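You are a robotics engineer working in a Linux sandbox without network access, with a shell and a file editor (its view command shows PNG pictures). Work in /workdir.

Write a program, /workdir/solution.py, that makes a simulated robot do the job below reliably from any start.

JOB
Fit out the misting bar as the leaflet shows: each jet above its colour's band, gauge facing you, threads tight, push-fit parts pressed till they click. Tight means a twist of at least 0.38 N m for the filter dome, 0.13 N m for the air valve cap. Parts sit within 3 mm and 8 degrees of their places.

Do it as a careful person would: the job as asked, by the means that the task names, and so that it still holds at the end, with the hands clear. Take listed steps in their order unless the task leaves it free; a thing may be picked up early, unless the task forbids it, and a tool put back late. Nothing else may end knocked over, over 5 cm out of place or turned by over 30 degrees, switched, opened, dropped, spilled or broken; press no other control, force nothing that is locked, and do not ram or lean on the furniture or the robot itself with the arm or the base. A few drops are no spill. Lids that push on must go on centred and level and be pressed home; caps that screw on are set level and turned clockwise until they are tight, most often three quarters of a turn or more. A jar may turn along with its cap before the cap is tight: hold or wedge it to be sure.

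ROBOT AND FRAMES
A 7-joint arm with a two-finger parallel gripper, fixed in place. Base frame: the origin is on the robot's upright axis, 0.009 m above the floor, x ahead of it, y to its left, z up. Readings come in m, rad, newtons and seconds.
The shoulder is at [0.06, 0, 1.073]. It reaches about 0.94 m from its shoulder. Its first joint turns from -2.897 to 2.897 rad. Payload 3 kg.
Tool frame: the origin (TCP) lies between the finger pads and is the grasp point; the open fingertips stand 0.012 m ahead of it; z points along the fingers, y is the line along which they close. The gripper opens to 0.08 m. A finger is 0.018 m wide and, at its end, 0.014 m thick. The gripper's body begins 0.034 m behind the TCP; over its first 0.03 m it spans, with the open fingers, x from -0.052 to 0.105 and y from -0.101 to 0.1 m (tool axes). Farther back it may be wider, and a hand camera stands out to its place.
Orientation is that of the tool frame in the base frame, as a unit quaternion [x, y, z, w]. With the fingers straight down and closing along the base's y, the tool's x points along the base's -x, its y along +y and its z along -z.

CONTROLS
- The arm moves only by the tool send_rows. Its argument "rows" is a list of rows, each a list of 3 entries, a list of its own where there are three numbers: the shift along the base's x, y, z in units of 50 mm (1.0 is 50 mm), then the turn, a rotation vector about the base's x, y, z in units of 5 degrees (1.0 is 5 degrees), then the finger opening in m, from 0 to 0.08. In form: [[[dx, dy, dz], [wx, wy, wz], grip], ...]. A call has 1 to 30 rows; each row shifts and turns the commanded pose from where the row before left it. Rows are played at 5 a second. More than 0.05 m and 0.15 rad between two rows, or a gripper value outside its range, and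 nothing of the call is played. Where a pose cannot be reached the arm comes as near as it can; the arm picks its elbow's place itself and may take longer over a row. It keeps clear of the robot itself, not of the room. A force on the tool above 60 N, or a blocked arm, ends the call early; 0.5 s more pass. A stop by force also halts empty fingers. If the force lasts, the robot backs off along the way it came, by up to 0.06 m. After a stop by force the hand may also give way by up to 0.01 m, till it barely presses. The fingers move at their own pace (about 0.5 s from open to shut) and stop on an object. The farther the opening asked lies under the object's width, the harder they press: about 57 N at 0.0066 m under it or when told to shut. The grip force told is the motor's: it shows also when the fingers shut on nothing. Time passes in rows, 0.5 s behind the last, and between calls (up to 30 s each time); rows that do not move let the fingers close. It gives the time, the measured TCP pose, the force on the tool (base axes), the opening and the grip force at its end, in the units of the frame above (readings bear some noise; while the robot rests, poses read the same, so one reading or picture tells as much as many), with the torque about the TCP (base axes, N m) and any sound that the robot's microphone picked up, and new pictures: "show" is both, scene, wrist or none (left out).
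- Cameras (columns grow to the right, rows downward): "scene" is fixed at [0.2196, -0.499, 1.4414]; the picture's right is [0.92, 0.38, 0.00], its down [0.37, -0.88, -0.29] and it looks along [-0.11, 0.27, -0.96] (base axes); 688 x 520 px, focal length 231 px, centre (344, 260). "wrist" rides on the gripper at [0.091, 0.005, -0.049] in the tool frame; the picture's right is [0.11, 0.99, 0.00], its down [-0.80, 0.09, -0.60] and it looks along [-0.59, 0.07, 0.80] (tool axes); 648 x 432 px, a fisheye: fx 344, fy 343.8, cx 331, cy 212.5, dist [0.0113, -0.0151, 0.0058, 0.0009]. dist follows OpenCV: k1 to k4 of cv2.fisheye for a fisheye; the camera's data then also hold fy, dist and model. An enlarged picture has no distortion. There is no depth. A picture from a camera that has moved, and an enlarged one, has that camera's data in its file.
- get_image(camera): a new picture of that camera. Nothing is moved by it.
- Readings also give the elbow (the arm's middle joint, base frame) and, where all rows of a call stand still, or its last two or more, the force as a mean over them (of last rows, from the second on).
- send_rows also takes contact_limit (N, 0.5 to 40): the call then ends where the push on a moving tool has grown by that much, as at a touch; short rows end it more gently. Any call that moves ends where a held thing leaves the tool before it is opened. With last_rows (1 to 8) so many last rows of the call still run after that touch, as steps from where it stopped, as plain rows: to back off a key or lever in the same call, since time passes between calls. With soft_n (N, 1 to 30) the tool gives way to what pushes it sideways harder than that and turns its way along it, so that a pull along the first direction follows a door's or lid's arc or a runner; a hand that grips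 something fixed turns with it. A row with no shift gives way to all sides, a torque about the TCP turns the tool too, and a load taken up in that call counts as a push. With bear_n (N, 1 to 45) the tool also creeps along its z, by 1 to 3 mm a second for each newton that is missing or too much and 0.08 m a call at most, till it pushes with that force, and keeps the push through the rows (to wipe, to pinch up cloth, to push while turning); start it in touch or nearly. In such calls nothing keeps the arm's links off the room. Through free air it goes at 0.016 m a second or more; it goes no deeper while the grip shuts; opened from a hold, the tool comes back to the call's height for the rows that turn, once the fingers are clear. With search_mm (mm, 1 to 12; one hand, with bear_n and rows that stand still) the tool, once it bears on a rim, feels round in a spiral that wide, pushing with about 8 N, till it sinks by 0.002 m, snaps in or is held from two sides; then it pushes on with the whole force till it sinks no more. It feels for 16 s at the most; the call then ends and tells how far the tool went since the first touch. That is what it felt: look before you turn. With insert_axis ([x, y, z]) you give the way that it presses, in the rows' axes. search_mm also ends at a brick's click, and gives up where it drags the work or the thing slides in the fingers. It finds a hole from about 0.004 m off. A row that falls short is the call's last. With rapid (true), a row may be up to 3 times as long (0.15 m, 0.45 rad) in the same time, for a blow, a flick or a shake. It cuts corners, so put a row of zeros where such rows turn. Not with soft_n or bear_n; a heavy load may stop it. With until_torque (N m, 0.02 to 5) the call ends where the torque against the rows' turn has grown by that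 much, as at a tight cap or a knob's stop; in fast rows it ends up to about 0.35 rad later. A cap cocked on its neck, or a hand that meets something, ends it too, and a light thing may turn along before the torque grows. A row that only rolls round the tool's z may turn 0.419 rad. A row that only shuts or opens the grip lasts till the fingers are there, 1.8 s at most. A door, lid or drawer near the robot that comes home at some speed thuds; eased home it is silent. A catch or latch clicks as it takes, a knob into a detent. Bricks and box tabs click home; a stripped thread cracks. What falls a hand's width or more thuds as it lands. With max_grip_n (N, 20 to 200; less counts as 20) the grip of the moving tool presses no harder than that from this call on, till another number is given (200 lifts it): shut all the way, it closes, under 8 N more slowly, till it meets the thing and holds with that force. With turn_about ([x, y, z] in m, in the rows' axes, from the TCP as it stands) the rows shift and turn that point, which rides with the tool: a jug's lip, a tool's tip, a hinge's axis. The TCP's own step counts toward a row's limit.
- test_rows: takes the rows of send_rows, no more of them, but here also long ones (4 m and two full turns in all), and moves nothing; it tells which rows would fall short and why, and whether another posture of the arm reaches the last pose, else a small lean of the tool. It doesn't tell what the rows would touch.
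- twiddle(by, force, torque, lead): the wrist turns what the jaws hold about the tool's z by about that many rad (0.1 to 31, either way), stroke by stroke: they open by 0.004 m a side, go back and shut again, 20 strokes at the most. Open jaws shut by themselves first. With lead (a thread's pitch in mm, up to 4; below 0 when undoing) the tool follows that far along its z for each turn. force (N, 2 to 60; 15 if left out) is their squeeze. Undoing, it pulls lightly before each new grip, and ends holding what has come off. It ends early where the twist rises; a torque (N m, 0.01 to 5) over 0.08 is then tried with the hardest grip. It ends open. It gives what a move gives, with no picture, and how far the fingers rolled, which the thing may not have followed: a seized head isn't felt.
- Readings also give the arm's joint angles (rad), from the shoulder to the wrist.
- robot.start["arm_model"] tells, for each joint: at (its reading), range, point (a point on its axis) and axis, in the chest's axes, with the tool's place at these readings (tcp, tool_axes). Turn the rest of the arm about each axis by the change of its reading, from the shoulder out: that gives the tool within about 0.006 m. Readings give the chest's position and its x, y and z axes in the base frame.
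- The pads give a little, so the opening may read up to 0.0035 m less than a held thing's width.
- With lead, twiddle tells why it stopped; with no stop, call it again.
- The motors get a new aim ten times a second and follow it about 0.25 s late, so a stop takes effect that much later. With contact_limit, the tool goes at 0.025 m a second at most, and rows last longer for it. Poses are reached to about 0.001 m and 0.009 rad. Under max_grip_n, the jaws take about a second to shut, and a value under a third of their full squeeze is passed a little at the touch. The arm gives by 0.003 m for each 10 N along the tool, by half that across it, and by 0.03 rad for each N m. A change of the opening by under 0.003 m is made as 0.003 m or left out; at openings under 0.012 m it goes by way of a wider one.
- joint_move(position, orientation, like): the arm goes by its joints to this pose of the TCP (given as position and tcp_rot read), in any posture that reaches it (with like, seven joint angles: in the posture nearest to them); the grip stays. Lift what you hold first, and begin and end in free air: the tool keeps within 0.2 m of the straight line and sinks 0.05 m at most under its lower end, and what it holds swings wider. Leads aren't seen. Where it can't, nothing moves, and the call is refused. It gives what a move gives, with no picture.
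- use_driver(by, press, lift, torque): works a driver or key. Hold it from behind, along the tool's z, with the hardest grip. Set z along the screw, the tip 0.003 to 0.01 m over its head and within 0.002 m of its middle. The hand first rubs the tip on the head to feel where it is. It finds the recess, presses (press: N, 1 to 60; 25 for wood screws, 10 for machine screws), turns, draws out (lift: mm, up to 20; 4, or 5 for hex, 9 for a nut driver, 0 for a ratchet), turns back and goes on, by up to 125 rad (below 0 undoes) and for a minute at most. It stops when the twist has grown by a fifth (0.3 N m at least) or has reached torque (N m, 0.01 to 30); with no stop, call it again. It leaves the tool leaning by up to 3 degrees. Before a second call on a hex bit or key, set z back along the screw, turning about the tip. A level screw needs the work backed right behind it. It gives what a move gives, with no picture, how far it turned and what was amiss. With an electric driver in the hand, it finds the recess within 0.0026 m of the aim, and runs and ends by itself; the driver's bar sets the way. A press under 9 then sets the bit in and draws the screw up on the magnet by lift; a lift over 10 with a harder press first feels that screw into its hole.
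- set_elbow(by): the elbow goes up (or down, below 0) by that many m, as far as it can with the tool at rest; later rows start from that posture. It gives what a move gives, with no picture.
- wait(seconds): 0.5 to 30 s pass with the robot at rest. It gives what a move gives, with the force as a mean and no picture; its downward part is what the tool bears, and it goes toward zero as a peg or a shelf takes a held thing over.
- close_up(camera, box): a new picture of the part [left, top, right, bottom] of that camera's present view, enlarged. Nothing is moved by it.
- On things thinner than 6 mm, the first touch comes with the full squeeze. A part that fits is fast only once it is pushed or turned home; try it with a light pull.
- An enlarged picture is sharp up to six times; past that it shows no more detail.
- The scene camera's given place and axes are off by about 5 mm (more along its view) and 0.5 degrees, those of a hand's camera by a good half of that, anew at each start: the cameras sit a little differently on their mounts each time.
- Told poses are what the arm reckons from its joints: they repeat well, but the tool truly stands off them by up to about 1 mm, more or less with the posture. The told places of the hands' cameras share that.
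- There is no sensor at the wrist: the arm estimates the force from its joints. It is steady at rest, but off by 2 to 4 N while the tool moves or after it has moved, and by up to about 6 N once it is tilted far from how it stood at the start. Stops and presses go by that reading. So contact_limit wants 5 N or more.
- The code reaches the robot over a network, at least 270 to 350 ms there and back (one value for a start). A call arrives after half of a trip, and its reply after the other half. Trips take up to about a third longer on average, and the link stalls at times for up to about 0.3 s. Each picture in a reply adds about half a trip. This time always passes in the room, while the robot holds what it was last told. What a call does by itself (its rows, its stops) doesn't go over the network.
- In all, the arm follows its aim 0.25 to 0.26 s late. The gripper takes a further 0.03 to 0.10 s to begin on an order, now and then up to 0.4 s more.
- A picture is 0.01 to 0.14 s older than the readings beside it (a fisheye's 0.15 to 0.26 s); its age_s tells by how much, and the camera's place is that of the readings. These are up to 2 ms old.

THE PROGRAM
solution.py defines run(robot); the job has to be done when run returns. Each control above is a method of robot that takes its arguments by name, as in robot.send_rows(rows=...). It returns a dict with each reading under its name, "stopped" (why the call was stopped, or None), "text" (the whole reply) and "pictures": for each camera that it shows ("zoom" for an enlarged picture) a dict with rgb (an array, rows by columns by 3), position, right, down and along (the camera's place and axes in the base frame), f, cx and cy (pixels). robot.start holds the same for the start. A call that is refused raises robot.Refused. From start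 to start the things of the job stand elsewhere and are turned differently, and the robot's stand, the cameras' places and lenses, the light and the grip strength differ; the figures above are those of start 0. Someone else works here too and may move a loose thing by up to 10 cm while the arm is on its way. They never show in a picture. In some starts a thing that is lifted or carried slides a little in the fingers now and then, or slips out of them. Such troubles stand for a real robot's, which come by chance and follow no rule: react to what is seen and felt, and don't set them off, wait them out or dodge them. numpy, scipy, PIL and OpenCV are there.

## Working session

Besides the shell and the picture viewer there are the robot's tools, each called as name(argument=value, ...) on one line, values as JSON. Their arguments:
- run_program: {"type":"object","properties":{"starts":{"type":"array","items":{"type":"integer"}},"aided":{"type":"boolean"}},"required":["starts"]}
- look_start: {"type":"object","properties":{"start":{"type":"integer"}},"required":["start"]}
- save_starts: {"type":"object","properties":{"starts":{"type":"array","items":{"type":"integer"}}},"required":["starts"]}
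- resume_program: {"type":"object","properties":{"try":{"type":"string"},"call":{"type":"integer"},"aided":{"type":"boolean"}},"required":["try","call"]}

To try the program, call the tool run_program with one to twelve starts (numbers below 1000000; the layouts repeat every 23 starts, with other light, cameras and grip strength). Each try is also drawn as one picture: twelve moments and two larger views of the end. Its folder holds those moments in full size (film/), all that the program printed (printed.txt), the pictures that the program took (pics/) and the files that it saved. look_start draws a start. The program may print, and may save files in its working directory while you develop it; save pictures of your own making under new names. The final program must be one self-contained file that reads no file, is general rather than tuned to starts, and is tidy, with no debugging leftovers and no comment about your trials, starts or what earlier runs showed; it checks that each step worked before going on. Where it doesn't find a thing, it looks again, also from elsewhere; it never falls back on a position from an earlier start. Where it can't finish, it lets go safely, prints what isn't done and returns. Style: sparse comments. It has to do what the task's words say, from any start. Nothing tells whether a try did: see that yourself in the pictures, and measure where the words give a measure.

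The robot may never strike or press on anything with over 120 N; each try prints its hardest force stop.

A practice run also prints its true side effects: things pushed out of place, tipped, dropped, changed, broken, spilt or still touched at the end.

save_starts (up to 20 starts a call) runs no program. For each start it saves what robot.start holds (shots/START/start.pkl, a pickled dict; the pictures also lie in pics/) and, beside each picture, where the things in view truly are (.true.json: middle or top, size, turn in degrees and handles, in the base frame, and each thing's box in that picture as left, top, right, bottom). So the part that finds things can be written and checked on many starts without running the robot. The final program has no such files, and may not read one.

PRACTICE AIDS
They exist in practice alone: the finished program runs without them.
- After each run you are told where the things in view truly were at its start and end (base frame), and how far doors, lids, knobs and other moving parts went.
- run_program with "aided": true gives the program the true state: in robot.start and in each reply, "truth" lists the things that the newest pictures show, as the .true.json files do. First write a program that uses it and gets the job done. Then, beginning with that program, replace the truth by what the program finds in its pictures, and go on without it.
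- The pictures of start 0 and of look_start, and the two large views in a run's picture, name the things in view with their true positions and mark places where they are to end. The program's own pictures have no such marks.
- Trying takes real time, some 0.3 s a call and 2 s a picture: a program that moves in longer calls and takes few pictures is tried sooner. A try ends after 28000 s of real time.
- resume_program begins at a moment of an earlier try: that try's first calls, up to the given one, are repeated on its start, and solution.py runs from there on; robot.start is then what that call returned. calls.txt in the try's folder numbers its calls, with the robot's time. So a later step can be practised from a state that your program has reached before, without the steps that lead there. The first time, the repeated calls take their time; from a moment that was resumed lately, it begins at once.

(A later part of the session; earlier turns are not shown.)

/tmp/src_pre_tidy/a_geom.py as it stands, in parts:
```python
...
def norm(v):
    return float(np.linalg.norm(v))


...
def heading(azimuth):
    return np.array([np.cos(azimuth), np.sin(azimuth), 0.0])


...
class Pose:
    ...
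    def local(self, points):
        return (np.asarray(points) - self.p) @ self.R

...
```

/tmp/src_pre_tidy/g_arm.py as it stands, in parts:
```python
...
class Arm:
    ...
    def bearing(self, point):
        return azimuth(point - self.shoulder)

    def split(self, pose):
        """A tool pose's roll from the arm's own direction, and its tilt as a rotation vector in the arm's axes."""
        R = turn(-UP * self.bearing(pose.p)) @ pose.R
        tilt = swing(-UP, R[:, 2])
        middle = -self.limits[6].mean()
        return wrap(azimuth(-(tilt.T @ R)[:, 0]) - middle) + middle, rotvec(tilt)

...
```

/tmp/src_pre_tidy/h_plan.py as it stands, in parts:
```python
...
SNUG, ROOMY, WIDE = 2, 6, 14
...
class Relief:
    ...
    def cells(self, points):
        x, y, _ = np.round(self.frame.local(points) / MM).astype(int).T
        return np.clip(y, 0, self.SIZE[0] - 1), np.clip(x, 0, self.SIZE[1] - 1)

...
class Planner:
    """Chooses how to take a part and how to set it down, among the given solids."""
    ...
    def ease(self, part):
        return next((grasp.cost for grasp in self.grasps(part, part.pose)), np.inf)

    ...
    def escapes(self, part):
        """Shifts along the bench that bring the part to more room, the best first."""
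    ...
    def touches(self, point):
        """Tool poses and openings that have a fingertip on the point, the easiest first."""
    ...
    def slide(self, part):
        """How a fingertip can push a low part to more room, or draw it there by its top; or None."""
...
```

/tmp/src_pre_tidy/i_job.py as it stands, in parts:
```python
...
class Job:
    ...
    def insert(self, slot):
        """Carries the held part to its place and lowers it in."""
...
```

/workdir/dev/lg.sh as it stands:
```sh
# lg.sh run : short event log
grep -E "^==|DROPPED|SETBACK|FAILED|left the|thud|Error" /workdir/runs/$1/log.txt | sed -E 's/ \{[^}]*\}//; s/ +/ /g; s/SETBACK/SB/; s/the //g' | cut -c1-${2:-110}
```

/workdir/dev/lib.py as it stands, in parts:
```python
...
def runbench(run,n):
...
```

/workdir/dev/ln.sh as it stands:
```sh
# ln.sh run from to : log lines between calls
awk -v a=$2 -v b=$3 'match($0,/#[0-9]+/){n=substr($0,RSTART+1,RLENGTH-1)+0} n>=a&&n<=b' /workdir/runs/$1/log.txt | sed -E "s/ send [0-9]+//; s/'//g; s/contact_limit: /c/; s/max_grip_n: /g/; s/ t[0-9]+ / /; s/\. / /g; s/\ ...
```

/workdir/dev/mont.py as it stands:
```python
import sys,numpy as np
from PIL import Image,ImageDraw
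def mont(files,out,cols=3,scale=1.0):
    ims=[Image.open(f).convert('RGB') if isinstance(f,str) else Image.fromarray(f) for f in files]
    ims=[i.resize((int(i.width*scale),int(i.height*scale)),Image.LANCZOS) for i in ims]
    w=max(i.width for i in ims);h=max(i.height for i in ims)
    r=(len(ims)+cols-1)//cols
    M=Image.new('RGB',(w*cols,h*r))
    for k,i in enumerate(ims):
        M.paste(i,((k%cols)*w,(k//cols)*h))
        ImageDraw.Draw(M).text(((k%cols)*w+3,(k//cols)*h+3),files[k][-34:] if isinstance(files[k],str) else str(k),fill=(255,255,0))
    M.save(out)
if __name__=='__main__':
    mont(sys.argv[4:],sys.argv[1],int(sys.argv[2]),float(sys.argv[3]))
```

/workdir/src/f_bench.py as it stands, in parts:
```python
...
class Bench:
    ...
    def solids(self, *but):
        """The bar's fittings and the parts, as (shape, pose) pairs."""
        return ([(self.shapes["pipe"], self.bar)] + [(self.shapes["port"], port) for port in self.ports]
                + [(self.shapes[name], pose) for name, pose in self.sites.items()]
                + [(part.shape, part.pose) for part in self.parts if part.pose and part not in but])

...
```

run_program(starts=[277,282,283,284,289,291,293,294,295,296,297,298])

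```text
start 277: the program ran to its end; ended at 1175 s after 511 calls; force stops 0; side effects: none; picture: runs/064_start277/film.png
truly, at the start (base frame, m): seal ring middle [0.265, 0.566, 0.762], turned -55.0 degrees; valve float middle [0.676, -0.024, 0.754], turned -133.0 degrees; mesh cartridge middle [0.337, 0.347, 0.765], turned 17.0 degrees; filter dome middle [0.316, 0.749, 0.761], turned 34.0 degrees; air valve cap middle [0.186, 0.586, 0.748], turned -34.0 degrees; small pressure gauge middle [0.677, 0.148, 0.747], turned 104.0 degrees; mist riser middle [0.505, 0.283, 0.779], turned -109.0 degrees; mist riser middle [0.537, 0.235, 0.779], turned -86.0 degrees; mist riser middle [0.568, 0.187, 0.779], turned 159.0 degrees; mist riser middle [0.6, 0.139, 0.779], turned 16.0 degrees; blue jet middle [0.482, 0.407, 0.745], turned -155.0 degrees; orange jet middle [0.765, 0.234, 0.744], turned 119.0 degrees; green jet middle [0.501, 0.098, 0.745], turned 180.0 degrees; red jet middle [0.546, -0.02, 0.745], turned 63.0 degrees; mist spreader middle [0.414, 0.491, 0.745], turned -144.0 degrees; mist spreader middle [0.666, 0.398, 0.745], turned -84.0 degrees
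truly, at the end (base frame, m): seal ring middle [0.482, 0.556, 0.794], turned -70.0 degrees; filter dome middle [0.482, 0.556, 0.827], turned 127.0 degrees; air valve cap middle [0.69, 0.239, 0.814], turned -180.0 degrees; small pressure gauge middle [0.519, 0.5, 0.812], turned -56.0 degrees; mist riser middle [0.553, 0.448, 0.818], turned -106.0 degrees; mist riser middle [0.587, 0.396, 0.818], turned -83.0 degrees; mist riser middle [0.621, 0.344, 0.818], turned 177.0 degrees; mist riser middle [0.656, 0.292, 0.818], turned 19.0 degrees; blue jet middle [0.553, 0.448, 0.862], turned -166.0 degrees; orange jet middle [0.587, 0.396, 0.862], turned -113.0 degrees; green jet middle [0.621, 0.344, 0.862], turned -113.0 degrees; red jet middle [0.656, 0.292, 0.862], turned -138.0 degrees; mist spreader middle [0.553, 0.448, 0.878], turned -156.0 degrees; mist spreader middle [0.656, 0.292, 0.878], turned 99.0 degrees; mist spreader middle [0.587, 0.396, 0.878], turned 12.0 degrees; mist spreader middle [0.621, 0.344, 0.878], turned -64.0 degrees
The misting bar is fitted out.

start 282: the program ran to its end; ended at 1104 s after 478 calls; force stops 0; side effects: none; picture: runs/064_start282/film.png
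truly, at the start (base frame, m): seal ring middle [0.167, 0.579, 0.759], turned 95.0 degrees; valve float middle [0.084, 0.56, 0.751], turned -94.0 degrees; mesh cartridge middle [0.206, 0.659, 0.762], turned 42.0 degrees; filter dome middle [0.161, 0.709, 0.757], turned 23.0 degrees; air valve cap middle [0.705, 0.212, 0.746], turned 139.0 degrees; small pressure gauge middle [0.299, 0.461, 0.744], turned 175.0 degrees; mist riser middle [0.396, 0.363, 0.775], turned -131.0 degrees; mist riser middle [0.412, 0.31, 0.775], turned 2.0 degrees; mist riser middle [0.429, 0.256, 0.775], turned 145.0 degrees; mist riser middle [0.446, 0.203, 0.775], turned 136.0 degrees; blue jet middle [0.393, 0.53, 0.749], turned 68.0 degrees; orange jet middle [0.184, 0.436, 0.742], turned 93.0 degrees; green jet middle [0.647, 0.3, 0.742], turned -135.0 degrees; red jet middle [0.682, 0.327, 0.742], turned 127.0 degrees; mist spreader middle [0.446, 0.364, 0.743], turned 28.0 degrees; mist spreader middle [0.587, 0.166, 0.743], turned -162.0 degrees
truly, at the end (base frame, m): seal ring middle [0.33, 0.661, 0.79], turned 99.0 degrees; filter dome middle [0.33, 0.661, 0.822], turned 14.0 degrees; air valve cap middle [0.548, 0.364, 0.809], turned -176.0 degrees; small pressure gauge middle [0.369, 0.608, 0.808], turned -53.0 degrees; mist riser middle [0.405, 0.559, 0.813], turned -125.0 degrees; mist riser middle [0.441, 0.511, 0.813], turned 23.0 degrees; mist riser middle [0.477, 0.462, 0.813], turned 151.0 degrees; mist riser middle [0.512, 0.413, 0.813], turned 157.0 degrees; blue jet middle [0.405, 0.559, 0.856], turned -163.0 degrees; orange jet middle [0.441, 0.511, 0.856], turned -147.0 degrees; green jet middle [0.477, 0.462, 0.856], turned -114.0 degrees; red jet middle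 [0.512, 0.413, 0.856], turned -158.0 degrees; mist spreader middle [0.441, 0.511, 0.871], turned 65.0 degrees; mist spreader middle [0.477, 0.462, 0.871], turned -141.0 degrees; mist spreader middle [0.405, 0.559, 0.871], turned -101.0 degrees; mist spreader middle [0.512, 0.413, 0.871], turned 167.0 degrees
The misting bar is fitted out.

start 283: the program ran to its end; ended at 2238 s after 696 calls; force stops 0; side effects: none; picture: runs/064_start283/film.png
truly, at the start (base frame, m): seal ring middle [-0.003, 0.679, 0.76], turned -57.0 degrees; valve float middle [0.233, 0.578, 0.751], turned -162.0 degrees; mesh cartridge middle [0.057, 0.758, 0.763], turned 35.0 degrees; filter dome middle [0.206, 0.485, 0.758], turned 119.0 degrees; air valve cap middle [0.514, 0.323, 0.745], turned 36.0 degrees; small pressure gauge middle [0.24, 0.661, 0.748], turned -33.0 degrees; mist riser middle [0.365, 0.556, 0.777], turned 63.0 degrees; mist riser middle [0.414, 0.523, 0.777], turned -44.0 degrees; mist riser middle [0.464, 0.489, 0.777], turned -176.0 degrees; mist riser middle [0.514, 0.456, 0.777], turned 96.0 degrees; blue jet middle [0.4, 0.368, 0.741], turned 83.0 degrees; orange jet middle [0.439, 0.383, 0.741], turned 123.0 degrees; green jet middle [0.542, 0.51, 0.749], turned -102.0 degrees; red jet middle [0.444, 0.569, 0.749], turned 115.0 degrees; mist spreader middle [0.607, 0.426, 0.742], turned 85.0 degrees; mist spreader middle [0.292, 0.405, 0.742], turned -153.0 degrees
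truly, at the end (base frame, m): seal ring middle [0.182, 0.762, 0.793], turned -85.0 degrees; filter dome middle [0.182, 0.762, 0.827], turned 104.0 degrees; air valve cap middle [0.521, 0.56, 0.813], turned -79.0 degrees; small pressure gauge middle [0.242, 0.726, 0.812], turned -30.0 degrees; mist riser middle [0.298, 0.693, 0.817], turned 77.0 degrees; mist riser middle [0.354, 0.66, 0.817], turned -31.0 degrees; mist riser middle [0.409, 0.626, 0.817], turned -162.0 degrees; mist riser middle [0.465, 0.593, 0.817], turned 115.0 degrees; blue jet middle [0.298, 0.693, 0.863], turned -44.0 degrees; orange jet middle [0.354, 0.66, 0.863], turned -114.0 degrees; green jet middle [0.409, 0.626, 0.863], turned -73.0 degrees; red jet middle [0.446, 0.542, 0.741], turned -122.0 degrees; mist spreader middle [0.409, 0.626, 0.88], turned 96.0 degrees; mist spreader middle [0.354, 0.66, 0.88], turned -140.0 degrees; mist spreader middle [-0.002, 0.577, 0.742], turned 101.0 degrees; mist spreader middle [0.298, 0.693, 0.88], turned -63.0 degrees
the red jet is not where it was expected
the red jet is not where it was expected
there is no room to grip the orange jet
the orange jet has slipped out of the fingers
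there is no room to grip the red jet
there is no room to grip the red jet
there is no room to grip the red jet
there is no room to grip the red jet
there is no room to grip the red jet
there is no room to grip the red jet
there is no room to grip the red jet
there is no room to grip the red jet
there is no room to grip the red jet
there is no room to grip the red jet
there is no room to grip the red jet
there is no room to grip the red jet
there is no room to grip the red jet
FAILED red jet
Not fitted: red jet, spreader

start 284: the program ran to its end; ended at 1826 s after 608 calls; force stops 0; side effects: none; picture: runs/064_start284/film.png
truly, at the start (base frame, m): seal ring middle [0.16, 0.625, 0.775], turned -16.0 degrees; valve float middle [0.689, 0.355, 0.765], turned 167.0 degrees; mesh cartridge middle [0.042, 0.765, 0.778], turned -174.0 degrees; filter dome middle [0.303, 0.504, 0.773], turned 91.0 degrees; air valve cap middle [0.667, 0.159, 0.759], turned -104.0 degrees; small pressure gauge middle [0.171, 0.466, 0.758], turned 57.0 degrees; mist riser middle [0.427, 0.41, 0.793], turned -148.0 degrees; mist riser middle [0.485, 0.384, 0.793], turned -70.0 degrees; mist riser middle [0.544, 0.358, 0.793], turned -75.0 degrees; mist riser middle [0.603, 0.332, 0.793], turned -165.0 degrees; blue jet middle [0.712, 0.319, 0.755], turned 40.0 degrees; orange jet middle [0.454, 0.267, 0.755], turned 149.0 degrees; green jet middle [0.518, 0.456, 0.755], turned 9.0 degrees; red jet middle [0.734, 0.563, 0.755], turned 122.0 degrees; mist spreader middle [0.34, 0.593, 0.756], turned -5.0 degrees; mist spreader middle [0.152, 0.776, 0.756], turned 60.0 degrees
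truly, at the end (base frame, m): seal ring middle [0.305, 0.713, 0.81], turned -11.0 degrees; filter dome middle [0.305, 0.713, 0.847], turned -161.0 degrees; air valve cap middle [0.639, 0.454, 0.832], turned 140.0 degrees; small pressure gauge middle [0.364, 0.667, 0.83], turned -38.0 degrees; mist riser middle [0.419, 0.625, 0.836], turned -141.0 degrees; mist riser middle [0.474, 0.582, 0.836], turned -48.0 degrees; mist riser middle [0.529, 0.54, 0.836], turned -67.0 degrees; mist riser middle [0.584, 0.497, 0.836], turned -158.0 degrees; blue jet middle [0.419, 0.625, 0.886], turned -147.0 degrees; orange jet middle [0.552, 0.484, 0.764], turned -125.0 degrees; green jet middle [0.529, 0.54, 0.886], turned -160.0 degrees; red jet middle [0.584, 0.497, 0.886], turned 159.0 degrees; mist spreader middle [0.34, 0.593, 0.756], turned -5.0 degrees; mist spreader middle [0.529, 0.54, 0.904], turned 22.0 degrees; mist spreader middle [0.419, 0.625, 0.904], turned 85.0 degrees; mist spreader middle [0.584, 0.497, 0.904], turned -171.0 degrees
the float is not where it was expected
the dome has slipped out of the fingers
the orange jet has slipped out of the fingers
there is no room to grip the orange jet
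there is no room to grip the orange jet
there is no room to grip the orange jet
there is no room to grip the orange jet
there is no room to grip the orange jet
there is no room to grip the orange jet
there is no room to grip the orange jet
there is no room to grip the orange jet
there is no room to grip the orange jet
there is no room to grip the orange jet
there is no room to grip the orange jet
there is no room to grip the orange jet
FAILED orange jet
Not fitted: orange jet, spreader

start 289: the program ran to its end; ended at 1402 s after 646 calls; force stops 0; side effects: none; picture: runs/064_start289/film.png
truly, at the start (base frame, m): seal ring middle [0.264, 0.505, 0.773], turned 107.0 degrees; valve float middle [0.757, 0.007, 0.764], turned 123.0 degrees; mesh cartridge middle [0.44, 0.4, 0.776], turned -144.0 degrees; filter dome middle [0.358, 0.571, 0.771], turned -87.0 degrees; air valve cap middle [0.733, 0.098, 0.759], turned -41.0 degrees; small pressure gauge middle [0.304, 0.657, 0.757], turned -59.0 degrees; mist riser middle [0.486, 0.252, 0.79], turned 15.0 degrees; mist riser middle [0.534, 0.218, 0.79], turned -27.0 degrees; mist riser middle [0.582, 0.183, 0.79], turned -144.0 degrees; mist riser middle [0.63, 0.149, 0.79], turned -15.0 degrees; blue jet middle [0.589, 0.391, 0.763], turned -95.0 degrees; orange jet middle [0.336, 0.379, 0.755], turned -31.0 degrees; green jet middle [0.408, 0.233, 0.755], turned -3.0 degrees; red jet middle [0.452, 0.463, 0.755], turned 146.0 degrees; mist spreader middle [0.568, 0.283, 0.756], turned 76.0 degrees; mist spreader middle [0.715, 0.314, 0.764], turned -109.0 degrees
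truly, at the end (base frame, m): seal ring middle [0.476, 0.595, 0.806], turned 100.0 degrees; filter dome middle [0.476, 0.595, 0.839], turned -93.0 degrees; air valve cap middle [0.696, 0.275, 0.826], turned 5.0 degrees; small pressure gauge middle [0.515, 0.538, 0.824], turned -55.0 degrees; mist riser middle [0.551, 0.486, 0.83], turned 20.0 degrees; mist riser middle [0.588, 0.433, 0.83], turned -8.0 degrees; mist riser middle [0.624, 0.38, 0.83], turned -125.0 degrees; mist riser middle [0.66, 0.328, 0.83], turned -11.0 degrees; blue jet middle [0.551, 0.486, 0.875], turned 158.0 degrees; orange jet middle [0.588, 0.433, 0.875], turned -113.0 degrees; green jet middle [0.624, 0.38, 0.875], turned -113.0 degrees; red jet middle [0.66, 0.328, 0.875], turned -170.0 degrees; mist spreader middle [0.588, 0.433, 0.892], turned 80.0 degrees; mist spreader middle [0.624, 0.38, 0.892], turned 148.0 degrees; mist spreader middle [0.551, 0.486, 0.892], turned 158.0 degrees; mist spreader middle [0.66, 0.328, 0.892], turned 4.0 degrees
the ring has slipped out of the fingers
The misting bar is fitted out.

start 291: the program ran to its end; ended at 1163 s after 491 calls; force stops 0; side effects: none; picture: runs/064_start291/film.png
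truly, at the start (base frame, m): seal ring middle [0.131, 0.633, 0.77], turned -60.0 degrees; valve float middle [0.546, 0.187, 0.76], turned -89.0 degrees; mesh cartridge middle [0.292, 0.666, 0.773], turned -6.0 degrees; filter dome middle [0.217, 0.807, 0.768], turned -156.0 degrees; air valve cap middle [0.631, 0.358, 0.763], turned -109.0 degrees; small pressure gauge middle [0.75, 0.269, 0.753], turned 88.0 degrees; mist riser middle [0.452, 0.425, 0.787], turned 157.0 degrees; mist riser middle [0.493, 0.381, 0.787], turned 168.0 degrees; mist riser middle [0.535, 0.338, 0.787], turned -77.0 degrees; mist riser middle [0.577, 0.294, 0.787], turned -167.0 degrees; blue jet middle [0.447, 0.529, 0.751], turned -112.0 degrees; orange jet middle [0.378, 0.311, 0.751], turned 168.0 degrees; green jet middle [0.598, 0.149, 0.751], turned 88.0 degrees; red jet middle [0.567, 0.382, 0.751], turned -23.0 degrees; mist spreader middle [0.33, 0.424, 0.752], turned 87.0 degrees; mist spreader middle [0.388, 0.487, 0.752], turned -139.0 degrees
truly, at the end (base frame, m): seal ring middle [0.372, 0.708, 0.803], turned -80.0 degrees; filter dome middle [0.373, 0.708, 0.837], turned -23.0 degrees; air valve cap middle [0.634, 0.409, 0.823], turned 36.0 degrees; small pressure gauge middle [0.419, 0.655, 0.822], turned -49.0 degrees; mist riser middle [0.462, 0.606, 0.827], turned 168.0 degrees; mist riser middle [0.505, 0.556, 0.827], turned 179.0 degrees; mist riser middle [0.548, 0.507, 0.827], turned -65.0 degrees; mist riser middle [0.591, 0.458, 0.827], turned -156.0 degrees; blue jet middle [0.462, 0.606, 0.874], turned -91.0 degrees; orange jet middle [0.505, 0.556, 0.874], turned -158.0 degrees; green jet middle [0.548, 0.507, 0.874], turned -139.0 degrees; red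 jet middle [0.591, 0.458, 0.874], turned 159.0 degrees; mist spreader middle [0.505, 0.556, 0.891], turned 84.0 degrees; mist spreader middle [0.462, 0.606, 0.891], turned -143.0 degrees; mist spreader middle [0.548, 0.507, 0.891], turned 15.0 degrees; mist spreader middle [0.591, 0.458, 0.891], turned -42.0 degrees
The misting bar is fitted out.

start 293: the program ran to its end; ended at 1211 s after 526 calls; force stops 0; side effects: none; picture: runs/064_start293/film.png
truly, at the start (base frame, m): seal ring middle [0.264, 0.557, 0.767], turned -67.0 degrees; valve float middle [0.825, 0.009, 0.758], turned -58.0 degrees; mesh cartridge middle [0.442, 0.387, 0.771], turned -173.0 degrees; filter dome middle [0.412, 0.54, 0.765], turned 88.0 degrees; air valve cap middle [0.763, 0.173, 0.752], turned -144.0 degrees; small pressure gauge middle [0.447, 0.777, 0.75], turned 3.0 degrees; mist riser middle [0.53, 0.325, 0.786], turned 21.0 degrees; mist riser middle [0.57, 0.275, 0.786], turned 179.0 degrees; mist riser middle [0.609, 0.225, 0.786], turned -72.0 degrees; mist riser middle [0.648, 0.176, 0.786], turned -115.0 degrees; blue jet middle [0.64, 0.263, 0.748], turned -173.0 degrees; orange jet middle [0.52, 0.117, 0.748], turned -176.0 degrees; green jet middle [0.602, 0.397, 0.756], turned -170.0 degrees; red jet middle [0.488, 0.437, 0.748], turned 15.0 degrees; mist spreader middle [0.279, 0.412, 0.749], turned -140.0 degrees; mist spreader middle [0.156, 0.647, 0.749], turned -53.0 degrees
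truly, at the end (base frame, m): seal ring middle [0.447, 0.629, 0.802], turned -59.0 degrees; filter dome middle [0.447, 0.629, 0.839], turned -101.0 degrees; air valve cap middle [0.717, 0.31, 0.824], turned 164.0 degrees; small pressure gauge middle [0.495, 0.573, 0.823], turned -50.0 degrees; mist riser middle [0.539, 0.52, 0.828], turned 31.0 degrees; mist riser middle [0.584, 0.468, 0.828], turned -171.0 degrees; mist riser middle [0.628, 0.415, 0.828], turned -62.0 degrees; mist riser middle [0.673, 0.363, 0.828], turned -89.0 degrees; blue jet middle [0.539, 0.52, 0.877], turned -106.0 degrees; orange jet middle [0.584, 0.468, 0.877], turned -92.0 degrees; green jet middle [0.628, 0.415, 0.877], turned -106.0 degrees; red jet middle [0.673, 0.363, 0.877], turned -155.0 degrees; mist spreader middle [0.628, 0.415, 0.895], turned -160.0 degrees; mist spreader middle [0.673, 0.363, 0.895], turned -103.0 degrees; mist spreader middle [0.539, 0.52, 0.895], turned 174.0 degrees; mist spreader middle [0.584, 0.468, 0.895], turned 72.0 degrees
The misting bar is fitted out.

start 294: the program ran to its end; ended at 1130 s after 514 calls; force stops 0; side effects: none; picture: runs/064_start294/film.png
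truly, at the start (base frame, m): seal ring middle [0.163, 0.592, 0.765], turned -41.0 degrees; valve float middle [0.4, 0.44, 0.757], turned -34.0 degrees; mesh cartridge middle [0.364, 0.522, 0.768], turned 170.0 degrees; filter dome middle [0.23, 0.711, 0.763], turned 5.0 degrees; air valve cap middle [0.811, 0.373, 0.751], turned 27.0 degrees; small pressure gauge middle [0.309, 0.778, 0.75], turned -127.0 degrees; mist riser middle [0.432, 0.38, 0.781], turned -102.0 degrees; mist riser middle [0.48, 0.35, 0.781], turned -164.0 degrees; mist riser middle [0.528, 0.321, 0.781], turned 131.0 degrees; mist riser middle [0.576, 0.292, 0.781], turned -86.0 degrees; blue jet middle [0.528, 0.147, 0.748], turned -97.0 degrees; orange jet middle [0.286, 0.409, 0.748], turned 74.0 degrees; green jet middle [0.686, 0.238, 0.748], turned 129.0 degrees; red jet middle [0.689, 0.317, 0.748], turned -139.0 degrees; mist spreader middle [0.261, 0.461, 0.748], turned 165.0 degrees; mist spreader middle [0.445, 0.471, 0.748], turned -95.0 degrees
truly, at the end (base frame, m): seal ring middle [0.368, 0.654, 0.796], turned -43.0 degrees; filter dome middle [0.368, 0.653, 0.828], turned -129.0 degrees; air valve cap middle [0.634, 0.396, 0.815], turned 17.0 degrees; small pressure gauge middle [0.415, 0.608, 0.814], turned -44.0 degrees; mist riser middle [0.459, 0.565, 0.819], turned -86.0 degrees; mist riser middle [0.503, 0.523, 0.819], turned -163.0 degrees; mist riser middle [0.546, 0.481, 0.819], turned 148.0 degrees; mist riser middle [0.59, 0.439, 0.819], turned -68.0 degrees; blue jet middle [0.459, 0.565, 0.862], turned -118.0 degrees; orange jet middle [0.503, 0.523, 0.862], turned -151.0 degrees; green jet middle [0.546, 0.481, 0.862], turned 177.0 degrees; red jet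 middle [0.59, 0.439, 0.862], turned 158.0 degrees; mist spreader middle [0.546, 0.481, 0.878], turned 150.0 degrees; mist spreader middle [0.59, 0.439, 0.878], turned -78.0 degrees; mist spreader middle [0.503, 0.523, 0.878], turned -8.0 degrees; mist spreader middle [0.459, 0.565, 0.878], turned 122.0 degrees
The misting bar is fitted out.

start 295: the program ran to its end; ended at 1153 s after 512 calls; force stops 0; side effects: none; picture: runs/064_start295/film.png
truly, at the start (base frame, m): seal ring middle [0.238, 0.639, 0.77], turned -49.0 degrees; valve float middle [0.675, 0.134, 0.762], turned 23.0 degrees; mesh cartridge middle [0.211, 0.78, 0.773], turned -55.0 degrees; filter dome middle [0.341, 0.623, 0.769], turned -166.0 degrees; air valve cap middle [0.771, 0.169, 0.757], turned -147.0 degrees; small pressure gauge middle [0.305, 0.727, 0.755], turned -15.0 degrees; mist riser middle [0.457, 0.361, 0.787], turned -142.0 degrees; mist riser middle [0.503, 0.329, 0.787], turned -13.0 degrees; mist riser middle [0.549, 0.298, 0.787], turned 30.0 degrees; mist riser middle [0.596, 0.266, 0.787], turned 130.0 degrees; blue jet middle [0.448, 0.529, 0.753], turned -25.0 degrees; orange jet middle [0.374, 0.357, 0.753], turned -137.0 degrees; green jet middle [0.395, 0.451, 0.753], turned 44.0 degrees; red jet middle [0.75, 0.28, 0.753], turned -11.0 degrees; mist spreader middle [0.385, 0.567, 0.754], turned -128.0 degrees; mist spreader middle [0.244, 0.76, 0.754], turned -29.0 degrees
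truly, at the end (base frame, m): seal ring middle [0.434, 0.673, 0.801], turned -59.0 degrees; filter dome middle [0.434, 0.674, 0.834], turned -66.0 degrees; air valve cap middle [0.661, 0.382, 0.821], turned 178.0 degrees; small pressure gauge middle [0.474, 0.622, 0.819], turned -52.0 degrees; mist riser middle [0.512, 0.574, 0.824], turned -135.0 degrees; mist riser middle [0.549, 0.526, 0.824], turned -5.0 degrees; mist riser middle [0.586, 0.478, 0.824], turned 38.0 degrees; mist riser middle [0.624, 0.43, 0.824], turned 137.0 degrees; blue jet middle [0.512, 0.574, 0.868], turned -123.0 degrees; orange jet middle [0.549, 0.526, 0.868], turned -133.0 degrees; green jet middle [0.586, 0.478, 0.868], turned -176.0 degrees; red jet middle [0.624, 0.43, 0.868], turned 169.0 degrees; mist spreader middle [0.512, 0.574, 0.883], turned -150.0 degrees; mist spreader middle [0.586, 0.478, 0.883], turned -65.0 degrees; mist spreader middle [0.549, 0.526, 0.883], turned -133.0 degrees; mist spreader middle [0.624, 0.43, 0.883], turned 57.0 degrees
The misting bar is fitted out.

start 296: the program ran to its end; ended at 1228 s after 515 calls; force stops 0; side effects: none; picture: runs/064_start296/film.png
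truly, at the start (base frame, m): seal ring middle [0.158, 0.702, 0.764], turned 147.0 degrees; valve float middle [0.151, 0.576, 0.756], turned -6.0 degrees; mesh cartridge middle [0.829, 0.222, 0.767], turned 80.0 degrees; filter dome middle [0.317, 0.417, 0.762], turned 16.0 degrees; air valve cap middle [0.826, 0.307, 0.75], turned -29.0 degrees; small pressure gauge middle [0.449, 0.389, 0.749], turned -167.0 degrees; mist riser middle [0.532, 0.382, 0.781], turned -20.0 degrees; mist riser middle [0.582, 0.356, 0.781], turned 114.0 degrees; mist riser middle [0.632, 0.329, 0.781], turned 121.0 degrees; mist riser middle [0.683, 0.303, 0.781], turned -20.0 degrees; blue jet middle [0.75, 0.324, 0.747], turned -145.0 degrees; orange jet middle [0.522, 0.456, 0.747], turned 105.0 degrees; green jet middle [0.378, 0.34, 0.747], turned 45.0 degrees; red jet middle [0.218, 0.461, 0.747], turned -4.0 degrees; mist spreader middle [0.482, 0.495, 0.747], turned 23.0 degrees; mist spreader middle [0.522, 0.251, 0.747], turned 83.0 degrees
truly, at the end (base frame, m): seal ring middle [0.399, 0.646, 0.795], turned 134.0 degrees; filter dome middle [0.4, 0.646, 0.828], turned 23.0 degrees; air valve cap middle [0.677, 0.396, 0.815], turned -126.0 degrees; small pressure gauge middle [0.449, 0.601, 0.813], turned -42.0 degrees; mist riser middle [0.494, 0.56, 0.818], turned -3.0 degrees; mist riser middle [0.54, 0.519, 0.818], turned 132.0 degrees; mist riser middle [0.586, 0.478, 0.818], turned 124.0 degrees; mist riser middle [0.631, 0.437, 0.818], turned -21.0 degrees; blue jet middle [0.494, 0.56, 0.862], turned -69.0 degrees; orange jet middle [0.54, 0.519, 0.862], turned -120.0 degrees; green jet middle [0.586, 0.478, 0.862], turned -93.0 degrees; red jet middle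 [0.631, 0.437, 0.862], turned -147.0 degrees; mist spreader middle [0.631, 0.437, 0.878], turned 26.0 degrees; mist spreader middle [0.54, 0.519, 0.878], turned 102.0 degrees; mist spreader middle [0.494, 0.56, 0.878], turned -130.0 degrees; mist spreader middle [0.586, 0.478, 0.878], turned 116.0 degrees
the green jet has slipped out of the fingers
The misting bar is fitted out.

start 297: the program ran to its end; ended at 1171 s after 521 calls; force stops 0; side effects: none; picture: runs/064_start297/film.png
truly, at the start (base frame, m): seal ring middle [0.219, 0.625, 0.766], turned -48.0 degrees; valve float middle [0.496, 0.236, 0.757], turned -174.0 degrees; mesh cartridge middle [0.357, 0.434, 0.768], turned 165.0 degrees; filter dome middle [0.334, 0.815, 0.764], turned 91.0 degrees; air valve cap middle [0.699, 0.214, 0.752], turned -64.0 degrees; small pressure gauge middle [0.26, 0.702, 0.75], turned 27.0 degrees; mist riser middle [0.505, 0.401, 0.782], turned -48.0 degrees; mist riser middle [0.543, 0.359, 0.782], turned -48.0 degrees; mist riser middle [0.581, 0.317, 0.782], turned -48.0 degrees; mist riser middle [0.619, 0.275, 0.782], turned -48.0 degrees; blue jet middle [0.74, 0.276, 0.748], turned 97.0 degrees; orange jet middle [0.653, 0.313, 0.748], turned -16.0 degrees; green jet middle [0.761, 0.222, 0.748], turned 128.0 degrees; red jet middle [0.588, 0.599, 0.748], turned -68.0 degrees; mist spreader middle [0.394, 0.615, 0.749], turned -122.0 degrees; mist spreader middle [0.335, 0.506, 0.749], turned 37.0 degrees
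truly, at the end (base frame, m): seal ring middle [0.426, 0.687, 0.797], turned -53.0 degrees; filter dome middle [0.426, 0.687, 0.829], turned 75.0 degrees; air valve cap middle [0.678, 0.411, 0.816], turned -118.0 degrees; small pressure gauge middle [0.47, 0.638, 0.815], turned -48.0 degrees; mist riser middle [0.512, 0.593, 0.82], turned -35.0 degrees; mist riser middle [0.553, 0.547, 0.82], turned -35.0 degrees; mist riser middle [0.595, 0.502, 0.82], turned -35.0 degrees; mist riser middle [0.636, 0.457, 0.82], turned -35.0 degrees; blue jet middle [0.512, 0.593, 0.864], turned -122.0 degrees; orange jet middle [0.553, 0.547, 0.864], turned -138.0 degrees; green jet middle [0.595, 0.502, 0.864], turned -138.0 degrees; red jet middle [0.636, 0.457, 0.864], turned -136.0 degrees; mist spreader middle [0.636, 0.457, 0.88], turned -119.0 degrees; mist spreader middle [0.553, 0.547, 0.88], turned 34.0 degrees; mist spreader middle [0.595, 0.502, 0.88], turned -36.0 degrees; mist spreader middle [0.512, 0.593, 0.88], turned -18.0 degrees
the red jet is not where it was expected
The misting bar is fitted out.

start 298: the program ran to its end; ended at 1212 s after 491 calls; force stops 0; side effects: none; picture: runs/064_start298/film.png
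truly, at the start (base frame, m): seal ring middle [0.191, 0.573, 0.768], turned -39.0 degrees; valve float middle [0.596, 0.145, 0.759], turned -130.0 degrees; mesh cartridge middle [0.306, 0.688, 0.771], turned -124.0 degrees; filter dome middle [0.316, 0.821, 0.766], turned -13.0 degrees; air valve cap middle [0.655, 0.127, 0.753], turned 141.0 degrees; small pressure gauge middle [0.435, 0.542, 0.756], turned -62.0 degrees; mist riser middle [0.489, 0.398, 0.787], turned 156.0 degrees; mist riser middle [0.535, 0.355, 0.787], turned -54.0 degrees; mist riser middle [0.582, 0.311, 0.787], turned 116.0 degrees; mist riser middle [0.628, 0.267, 0.787], turned -137.0 degrees; blue jet middle [0.507, 0.433, 0.749], turned 112.0 degrees; orange jet middle [0.649, 0.332, 0.749], turned -174.0 degrees; green jet middle [0.488, 0.226, 0.749], turned 104.0 degrees; red jet middle [0.536, 0.403, 0.748], turned 40.0 degrees; mist spreader middle [0.312, 0.62, 0.749], turned 22.0 degrees; mist spreader middle [0.182, 0.496, 0.749], turned 88.0 degrees
truly, at the end (base frame, m): seal ring middle [0.414, 0.648, 0.803], turned -43.0 degrees; filter dome middle [0.414, 0.648, 0.84], turned -41.0 degrees; air valve cap middle [0.716, 0.356, 0.825], turned -149.0 degrees; small pressure gauge middle [0.468, 0.596, 0.823], turned -44.0 degrees; mist riser middle [0.517, 0.548, 0.829], turned 157.0 degrees; mist riser middle [0.567, 0.5, 0.829], turned -38.0 degrees; mist riser middle [0.616, 0.452, 0.829], turned 117.0 degrees; mist riser middle [0.666, 0.404, 0.829], turned -136.0 degrees; blue jet middle [0.517, 0.548, 0.878], turned -145.0 degrees; orange jet middle [0.567, 0.5, 0.878], turned -118.0 degrees; green jet middle [0.616, 0.452, 0.878], turned -123.0 degrees; red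 jet middle [0.666, 0.404, 0.878], turned -17.0 degrees; mist spreader middle [0.666, 0.404, 0.896], turned 38.0 degrees; mist spreader middle [0.567, 0.5, 0.896], turned 75.0 degrees; mist spreader middle [0.517, 0.548, 0.896], turned 83.0 degrees; mist spreader middle [0.616, 0.452, 0.896], turned -110.0 degrees
The misting bar is fitted out.
```

```bash
cd /workdir; sh dev/ln.sh 064_start283 34 130 | sed '/== /,$d' | grep -E "sight|\{c|SB" | cut -c1-110; sh dev/lg.sh 064_start283 | grep -E "jet" | sed -n 3,16p; echo; sh dev/lg.sh 064_start284 | grep -E -A1 "orange" | head -12; cat dev/map.py
```

```text
 sight#35 red jet 0.98 [175.8 -22.5 15.4] tilt 89.8 az -35 moved [ 0.6 0.1 -0.2]
 #38 {c9} [122.6 -33.3 31.9] F [ 1 -1 3] w80.0 g0.1 
 #39 {c8} [145.1 -39.6 31.9] F [-1 -2 -0] w80.0 g0.0 
 sight#43 red jet 1.00 [191 -29.3 16.1] tilt 89.9 az -4 moved [-7.8 -0.3 0.7]
 sight#45 red jet 0.99 [191.3 -29.3 16.2] tilt 89.8 az -4 moved [0.3 0 0.1]
 #47 {c6} [198.2 -34.7 36.4] F [ 0 -1 2] w0.0 g26.0 TOUCH 
 #50 {c20} [197 -41.8 36.1] F [ 2 -0 8] w0.0 g25.5 
 sight#54 red jet 0.99 [191.2 -23.6 16.1] tilt 89.8 az -4 moved [ 1.1 12.1 -0.1]
 sight#56 red jet 0.99 [191.1 -23.4 15.8] tilt 89.9 az -4 moved [-0.1 0.2 -0.3]
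 #58 {c6} [252 -40.6 44.2] F [-1 -0 2] w80.0 g0.0 TOUCH 
 #61 {c20} [245.6 -48.8 44.7] F [ 4 -1 10] w79.4 g0.0 
 sight#65 red jet 0.98 [194.7 -24.7 16.4] tilt 90.1 az -8 moved [10.4 6.5 0.6]
 sight#67 red jet 0.98 [194.7 -24.9 16.1] tilt 89.8 az -8 moved [ 0 -0.2 -0.3]
 #69 {c6} [255.6 -42.1 44.2] F [ 1 -2 2] w80.0 g0.1 TOUCH 
 #72 {c20} [299.8 -54.8 40.3] F [-1 -1 1] w80.0 g0.1 
SB sight red jet is not where it was expected
 sight#76 red jet 0.00 None moved None
 #79 {c20} [266.4 -56 213.6] F [-0 -1 -0] w80.0 g0.0 
 sight#83 red jet 0.96 [191.6 -24.5 15.2] tilt 90.3 az -8 moved [ 0.9 -0.4 1.1]
 #85 {c6} [251.9 -29.4 51.7] F [ 1 -1 3] w80.0 g0.0 TOUCH 
 #88 {c20} [256.1 -39.6 52.3] F [-2 1 8] w80.0 g0.0 
SB sight red jet is not where it was expected
 sight#92 red jet 0.37 [194.6 -61.2 8.3] tilt 90.8 az 28 moved [ -1 -27.7 -6.9]
 #95 {c20} [223.9 -52 212.7] F [ 0 0 -2] w80.0 g0.1 
== #368 slot 10 blue jet [ 247.9 -212.1 7.9] tilt 90.9 az -66
== #379 slot 10 blue jet [ 197.5 -221. 8.4] tilt 90.0 az -36
== #397 slot 11 orange jet [ 266. -187.5 5. ] tilt 82.6 az -26
SB advance there is no room to grip orange jet
== #402 slot 11 orange jet [ 265.6 -186.6 7.7] tilt 89.5 az -26
SB check_hold orange jet has slipped out of fingers
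== #413 slot 11 orange jet None
== #432 slot 11 orange jet [ 373. -230.3 8.4] tilt 90.0 az 82
== #450 slot 12 green jet [307.3 -46.3 14.6] tilt 89.2 az 109
== #461 slot 12 green jet [ 375.5 -145.2 8.4] tilt 90.0 az 20
== #479 slot 13 red jet [189.3 -54.3 6.6] tilt 89.4 az -3
SB advance there is no room to grip red jet
== #486 slot 13 red jet [189.4 -53. 7.7] tilt 90.3 az -1
SB advance there is no room to grip red jet

== #320 slot 11 orange jet [ 231.2 -261.8 7.1] tilt 87.2 az 7
== #331 slot 11 orange jet [ 419.9 -219.3 9.2] tilt 90.0 az -24
 #339 send 29 t856 [112.9 -31.9 170.5] F [0. 2. 2.] w0.0 g2.4 stopped in row 20: held thing left tool thud 
SB check_hold orange jet has slipped out of fingers
== #343 slot 11 orange jet None
SB advance there is no room to grip orange jet
== #352 slot 11 orange jet [174.9 -29. 16. ] tilt 90.4 az 3
SB advance there is no room to grip orange jet
== #375 slot 11 orange jet [174.6 -29.8 17.2] tilt 89.8 az 3
SB advance there is no room to grip orange jet
== #382 slot 11 orange jet [174.8 -29.3 16.6] tilt 90.2 az 3
SB advance there is no room to grip orange jet
import sys; sys.path.insert(0,'/workdir/dev')
from lib import *
run='059_start161'
ns=sorted(int(f.split('/s')[-1][:-4]) for f in glob.glob(f'/workdir/runs/{run}/s[0-9]*.pkl'))
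ims=[]
for n in (ns[0],ns[-1]):
    B,A=runbench(run,n); part=[p for p in B.parts if p.name=='green jet'][0]; P=Planner(A,B,B.solids(part))
    if not part.pose: print(n,None); continue
    m=part.pose(part.shape.middle); print(n,B.bar.local(m),norm((m-A.shoulder)[:2]),P.ease(part),P.drag(part) is not None); part.cornered=True; print(P.ease(part))
    H=P.relief.maps[SNUG]; im=cv2.applyColorMap(np.uint8(np.clip(np.sqrt(H/0.14),0,1)*255),cv2.COLORMAP_VIRIDIS); im[P.relief.cells(part.pose(part.shape.skin))]=(0,0,255)
    yy,xx=P.relief.cells(np.array([m,m-heading(A.bearing(m))*.12])); cv2.circle(im,(int(xx[1]),int(yy[1])),4,(255,255,255),1); y,x=yy[0],xx[0]
    ims.append(im[y-170:y+130,x-200:x+200][::-1])
cv2.imwrite('/tmp/a.png',np.hstack(ims))
```

```bash
cd /workdir; cat > dev/map.py <<'E'
# map.py run:call:name ...
import sys; sys.path.insert(0,'/workdir/dev')
from lib import *
ims=[]
for a in sys.argv[1:]:
    run,n,name=a.split(':')
    B,A=runbench(run,int(n)); part=[p for p in B.parts if p.name==name.replace('_',' ') and not p.fitted][0]; P=Planner(A,B,B.solids(part))
    m=part.pose(part.shape.middle); print(a,B.bar.local(m),B.mm,norm((m-A.shoulder)[:2]),'ease',P.ease(part),'slide',P.slide(part) is not None); part.cornered=True
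    h=part.pose(part.shape.points)[:,2]
    print('  cornered',P.ease(part),'escapes',len(P.escapes(part)),'touches',len(P.touches(np.array([*m[:2],h.max()]))),'slide',P.slide(part) is not None)
    H=P.relief.maps[SNUG]; im=cv2.applyColorMap(np.uint8(np.clip(np.sqrt(H/0.14),0,1)*255),cv2.COLORMAP_VIRIDIS); im[P.relief.cells(part.pose(part.shape.skin))]=(0,0,255)
    yy,xx=P.relief.cells(np.array([m,m-heading(A.bearing(m))*.12])); cv2.circle(im,(int(xx[1]),int(yy[1])),4,(255,255,255),1); y,x=yy[0],xx[0]
    ims.append(im[y-150:y+130,x-200:x+200][::-1])
cv2.imwrite('/tmp/a.png',np.hstack(ims))
E
python dev/map.py 064_start283:486:red_jet 064_start284:375:orange_jet
```

```text
064_start283:486:red_jet [ 0.2048 -0.0534  0.0077] 0.0009952805266866833 0.6652580990221385 ease inf slide False
  cornered inf escapes 0 touches 9 slide False
064_start284:375:orange_jet [ 0.1911 -0.029   0.0173] 0.0010686021136588548 0.6901845568658128 ease inf slide False
  cornered inf escapes 27 touches 0 slide False
```

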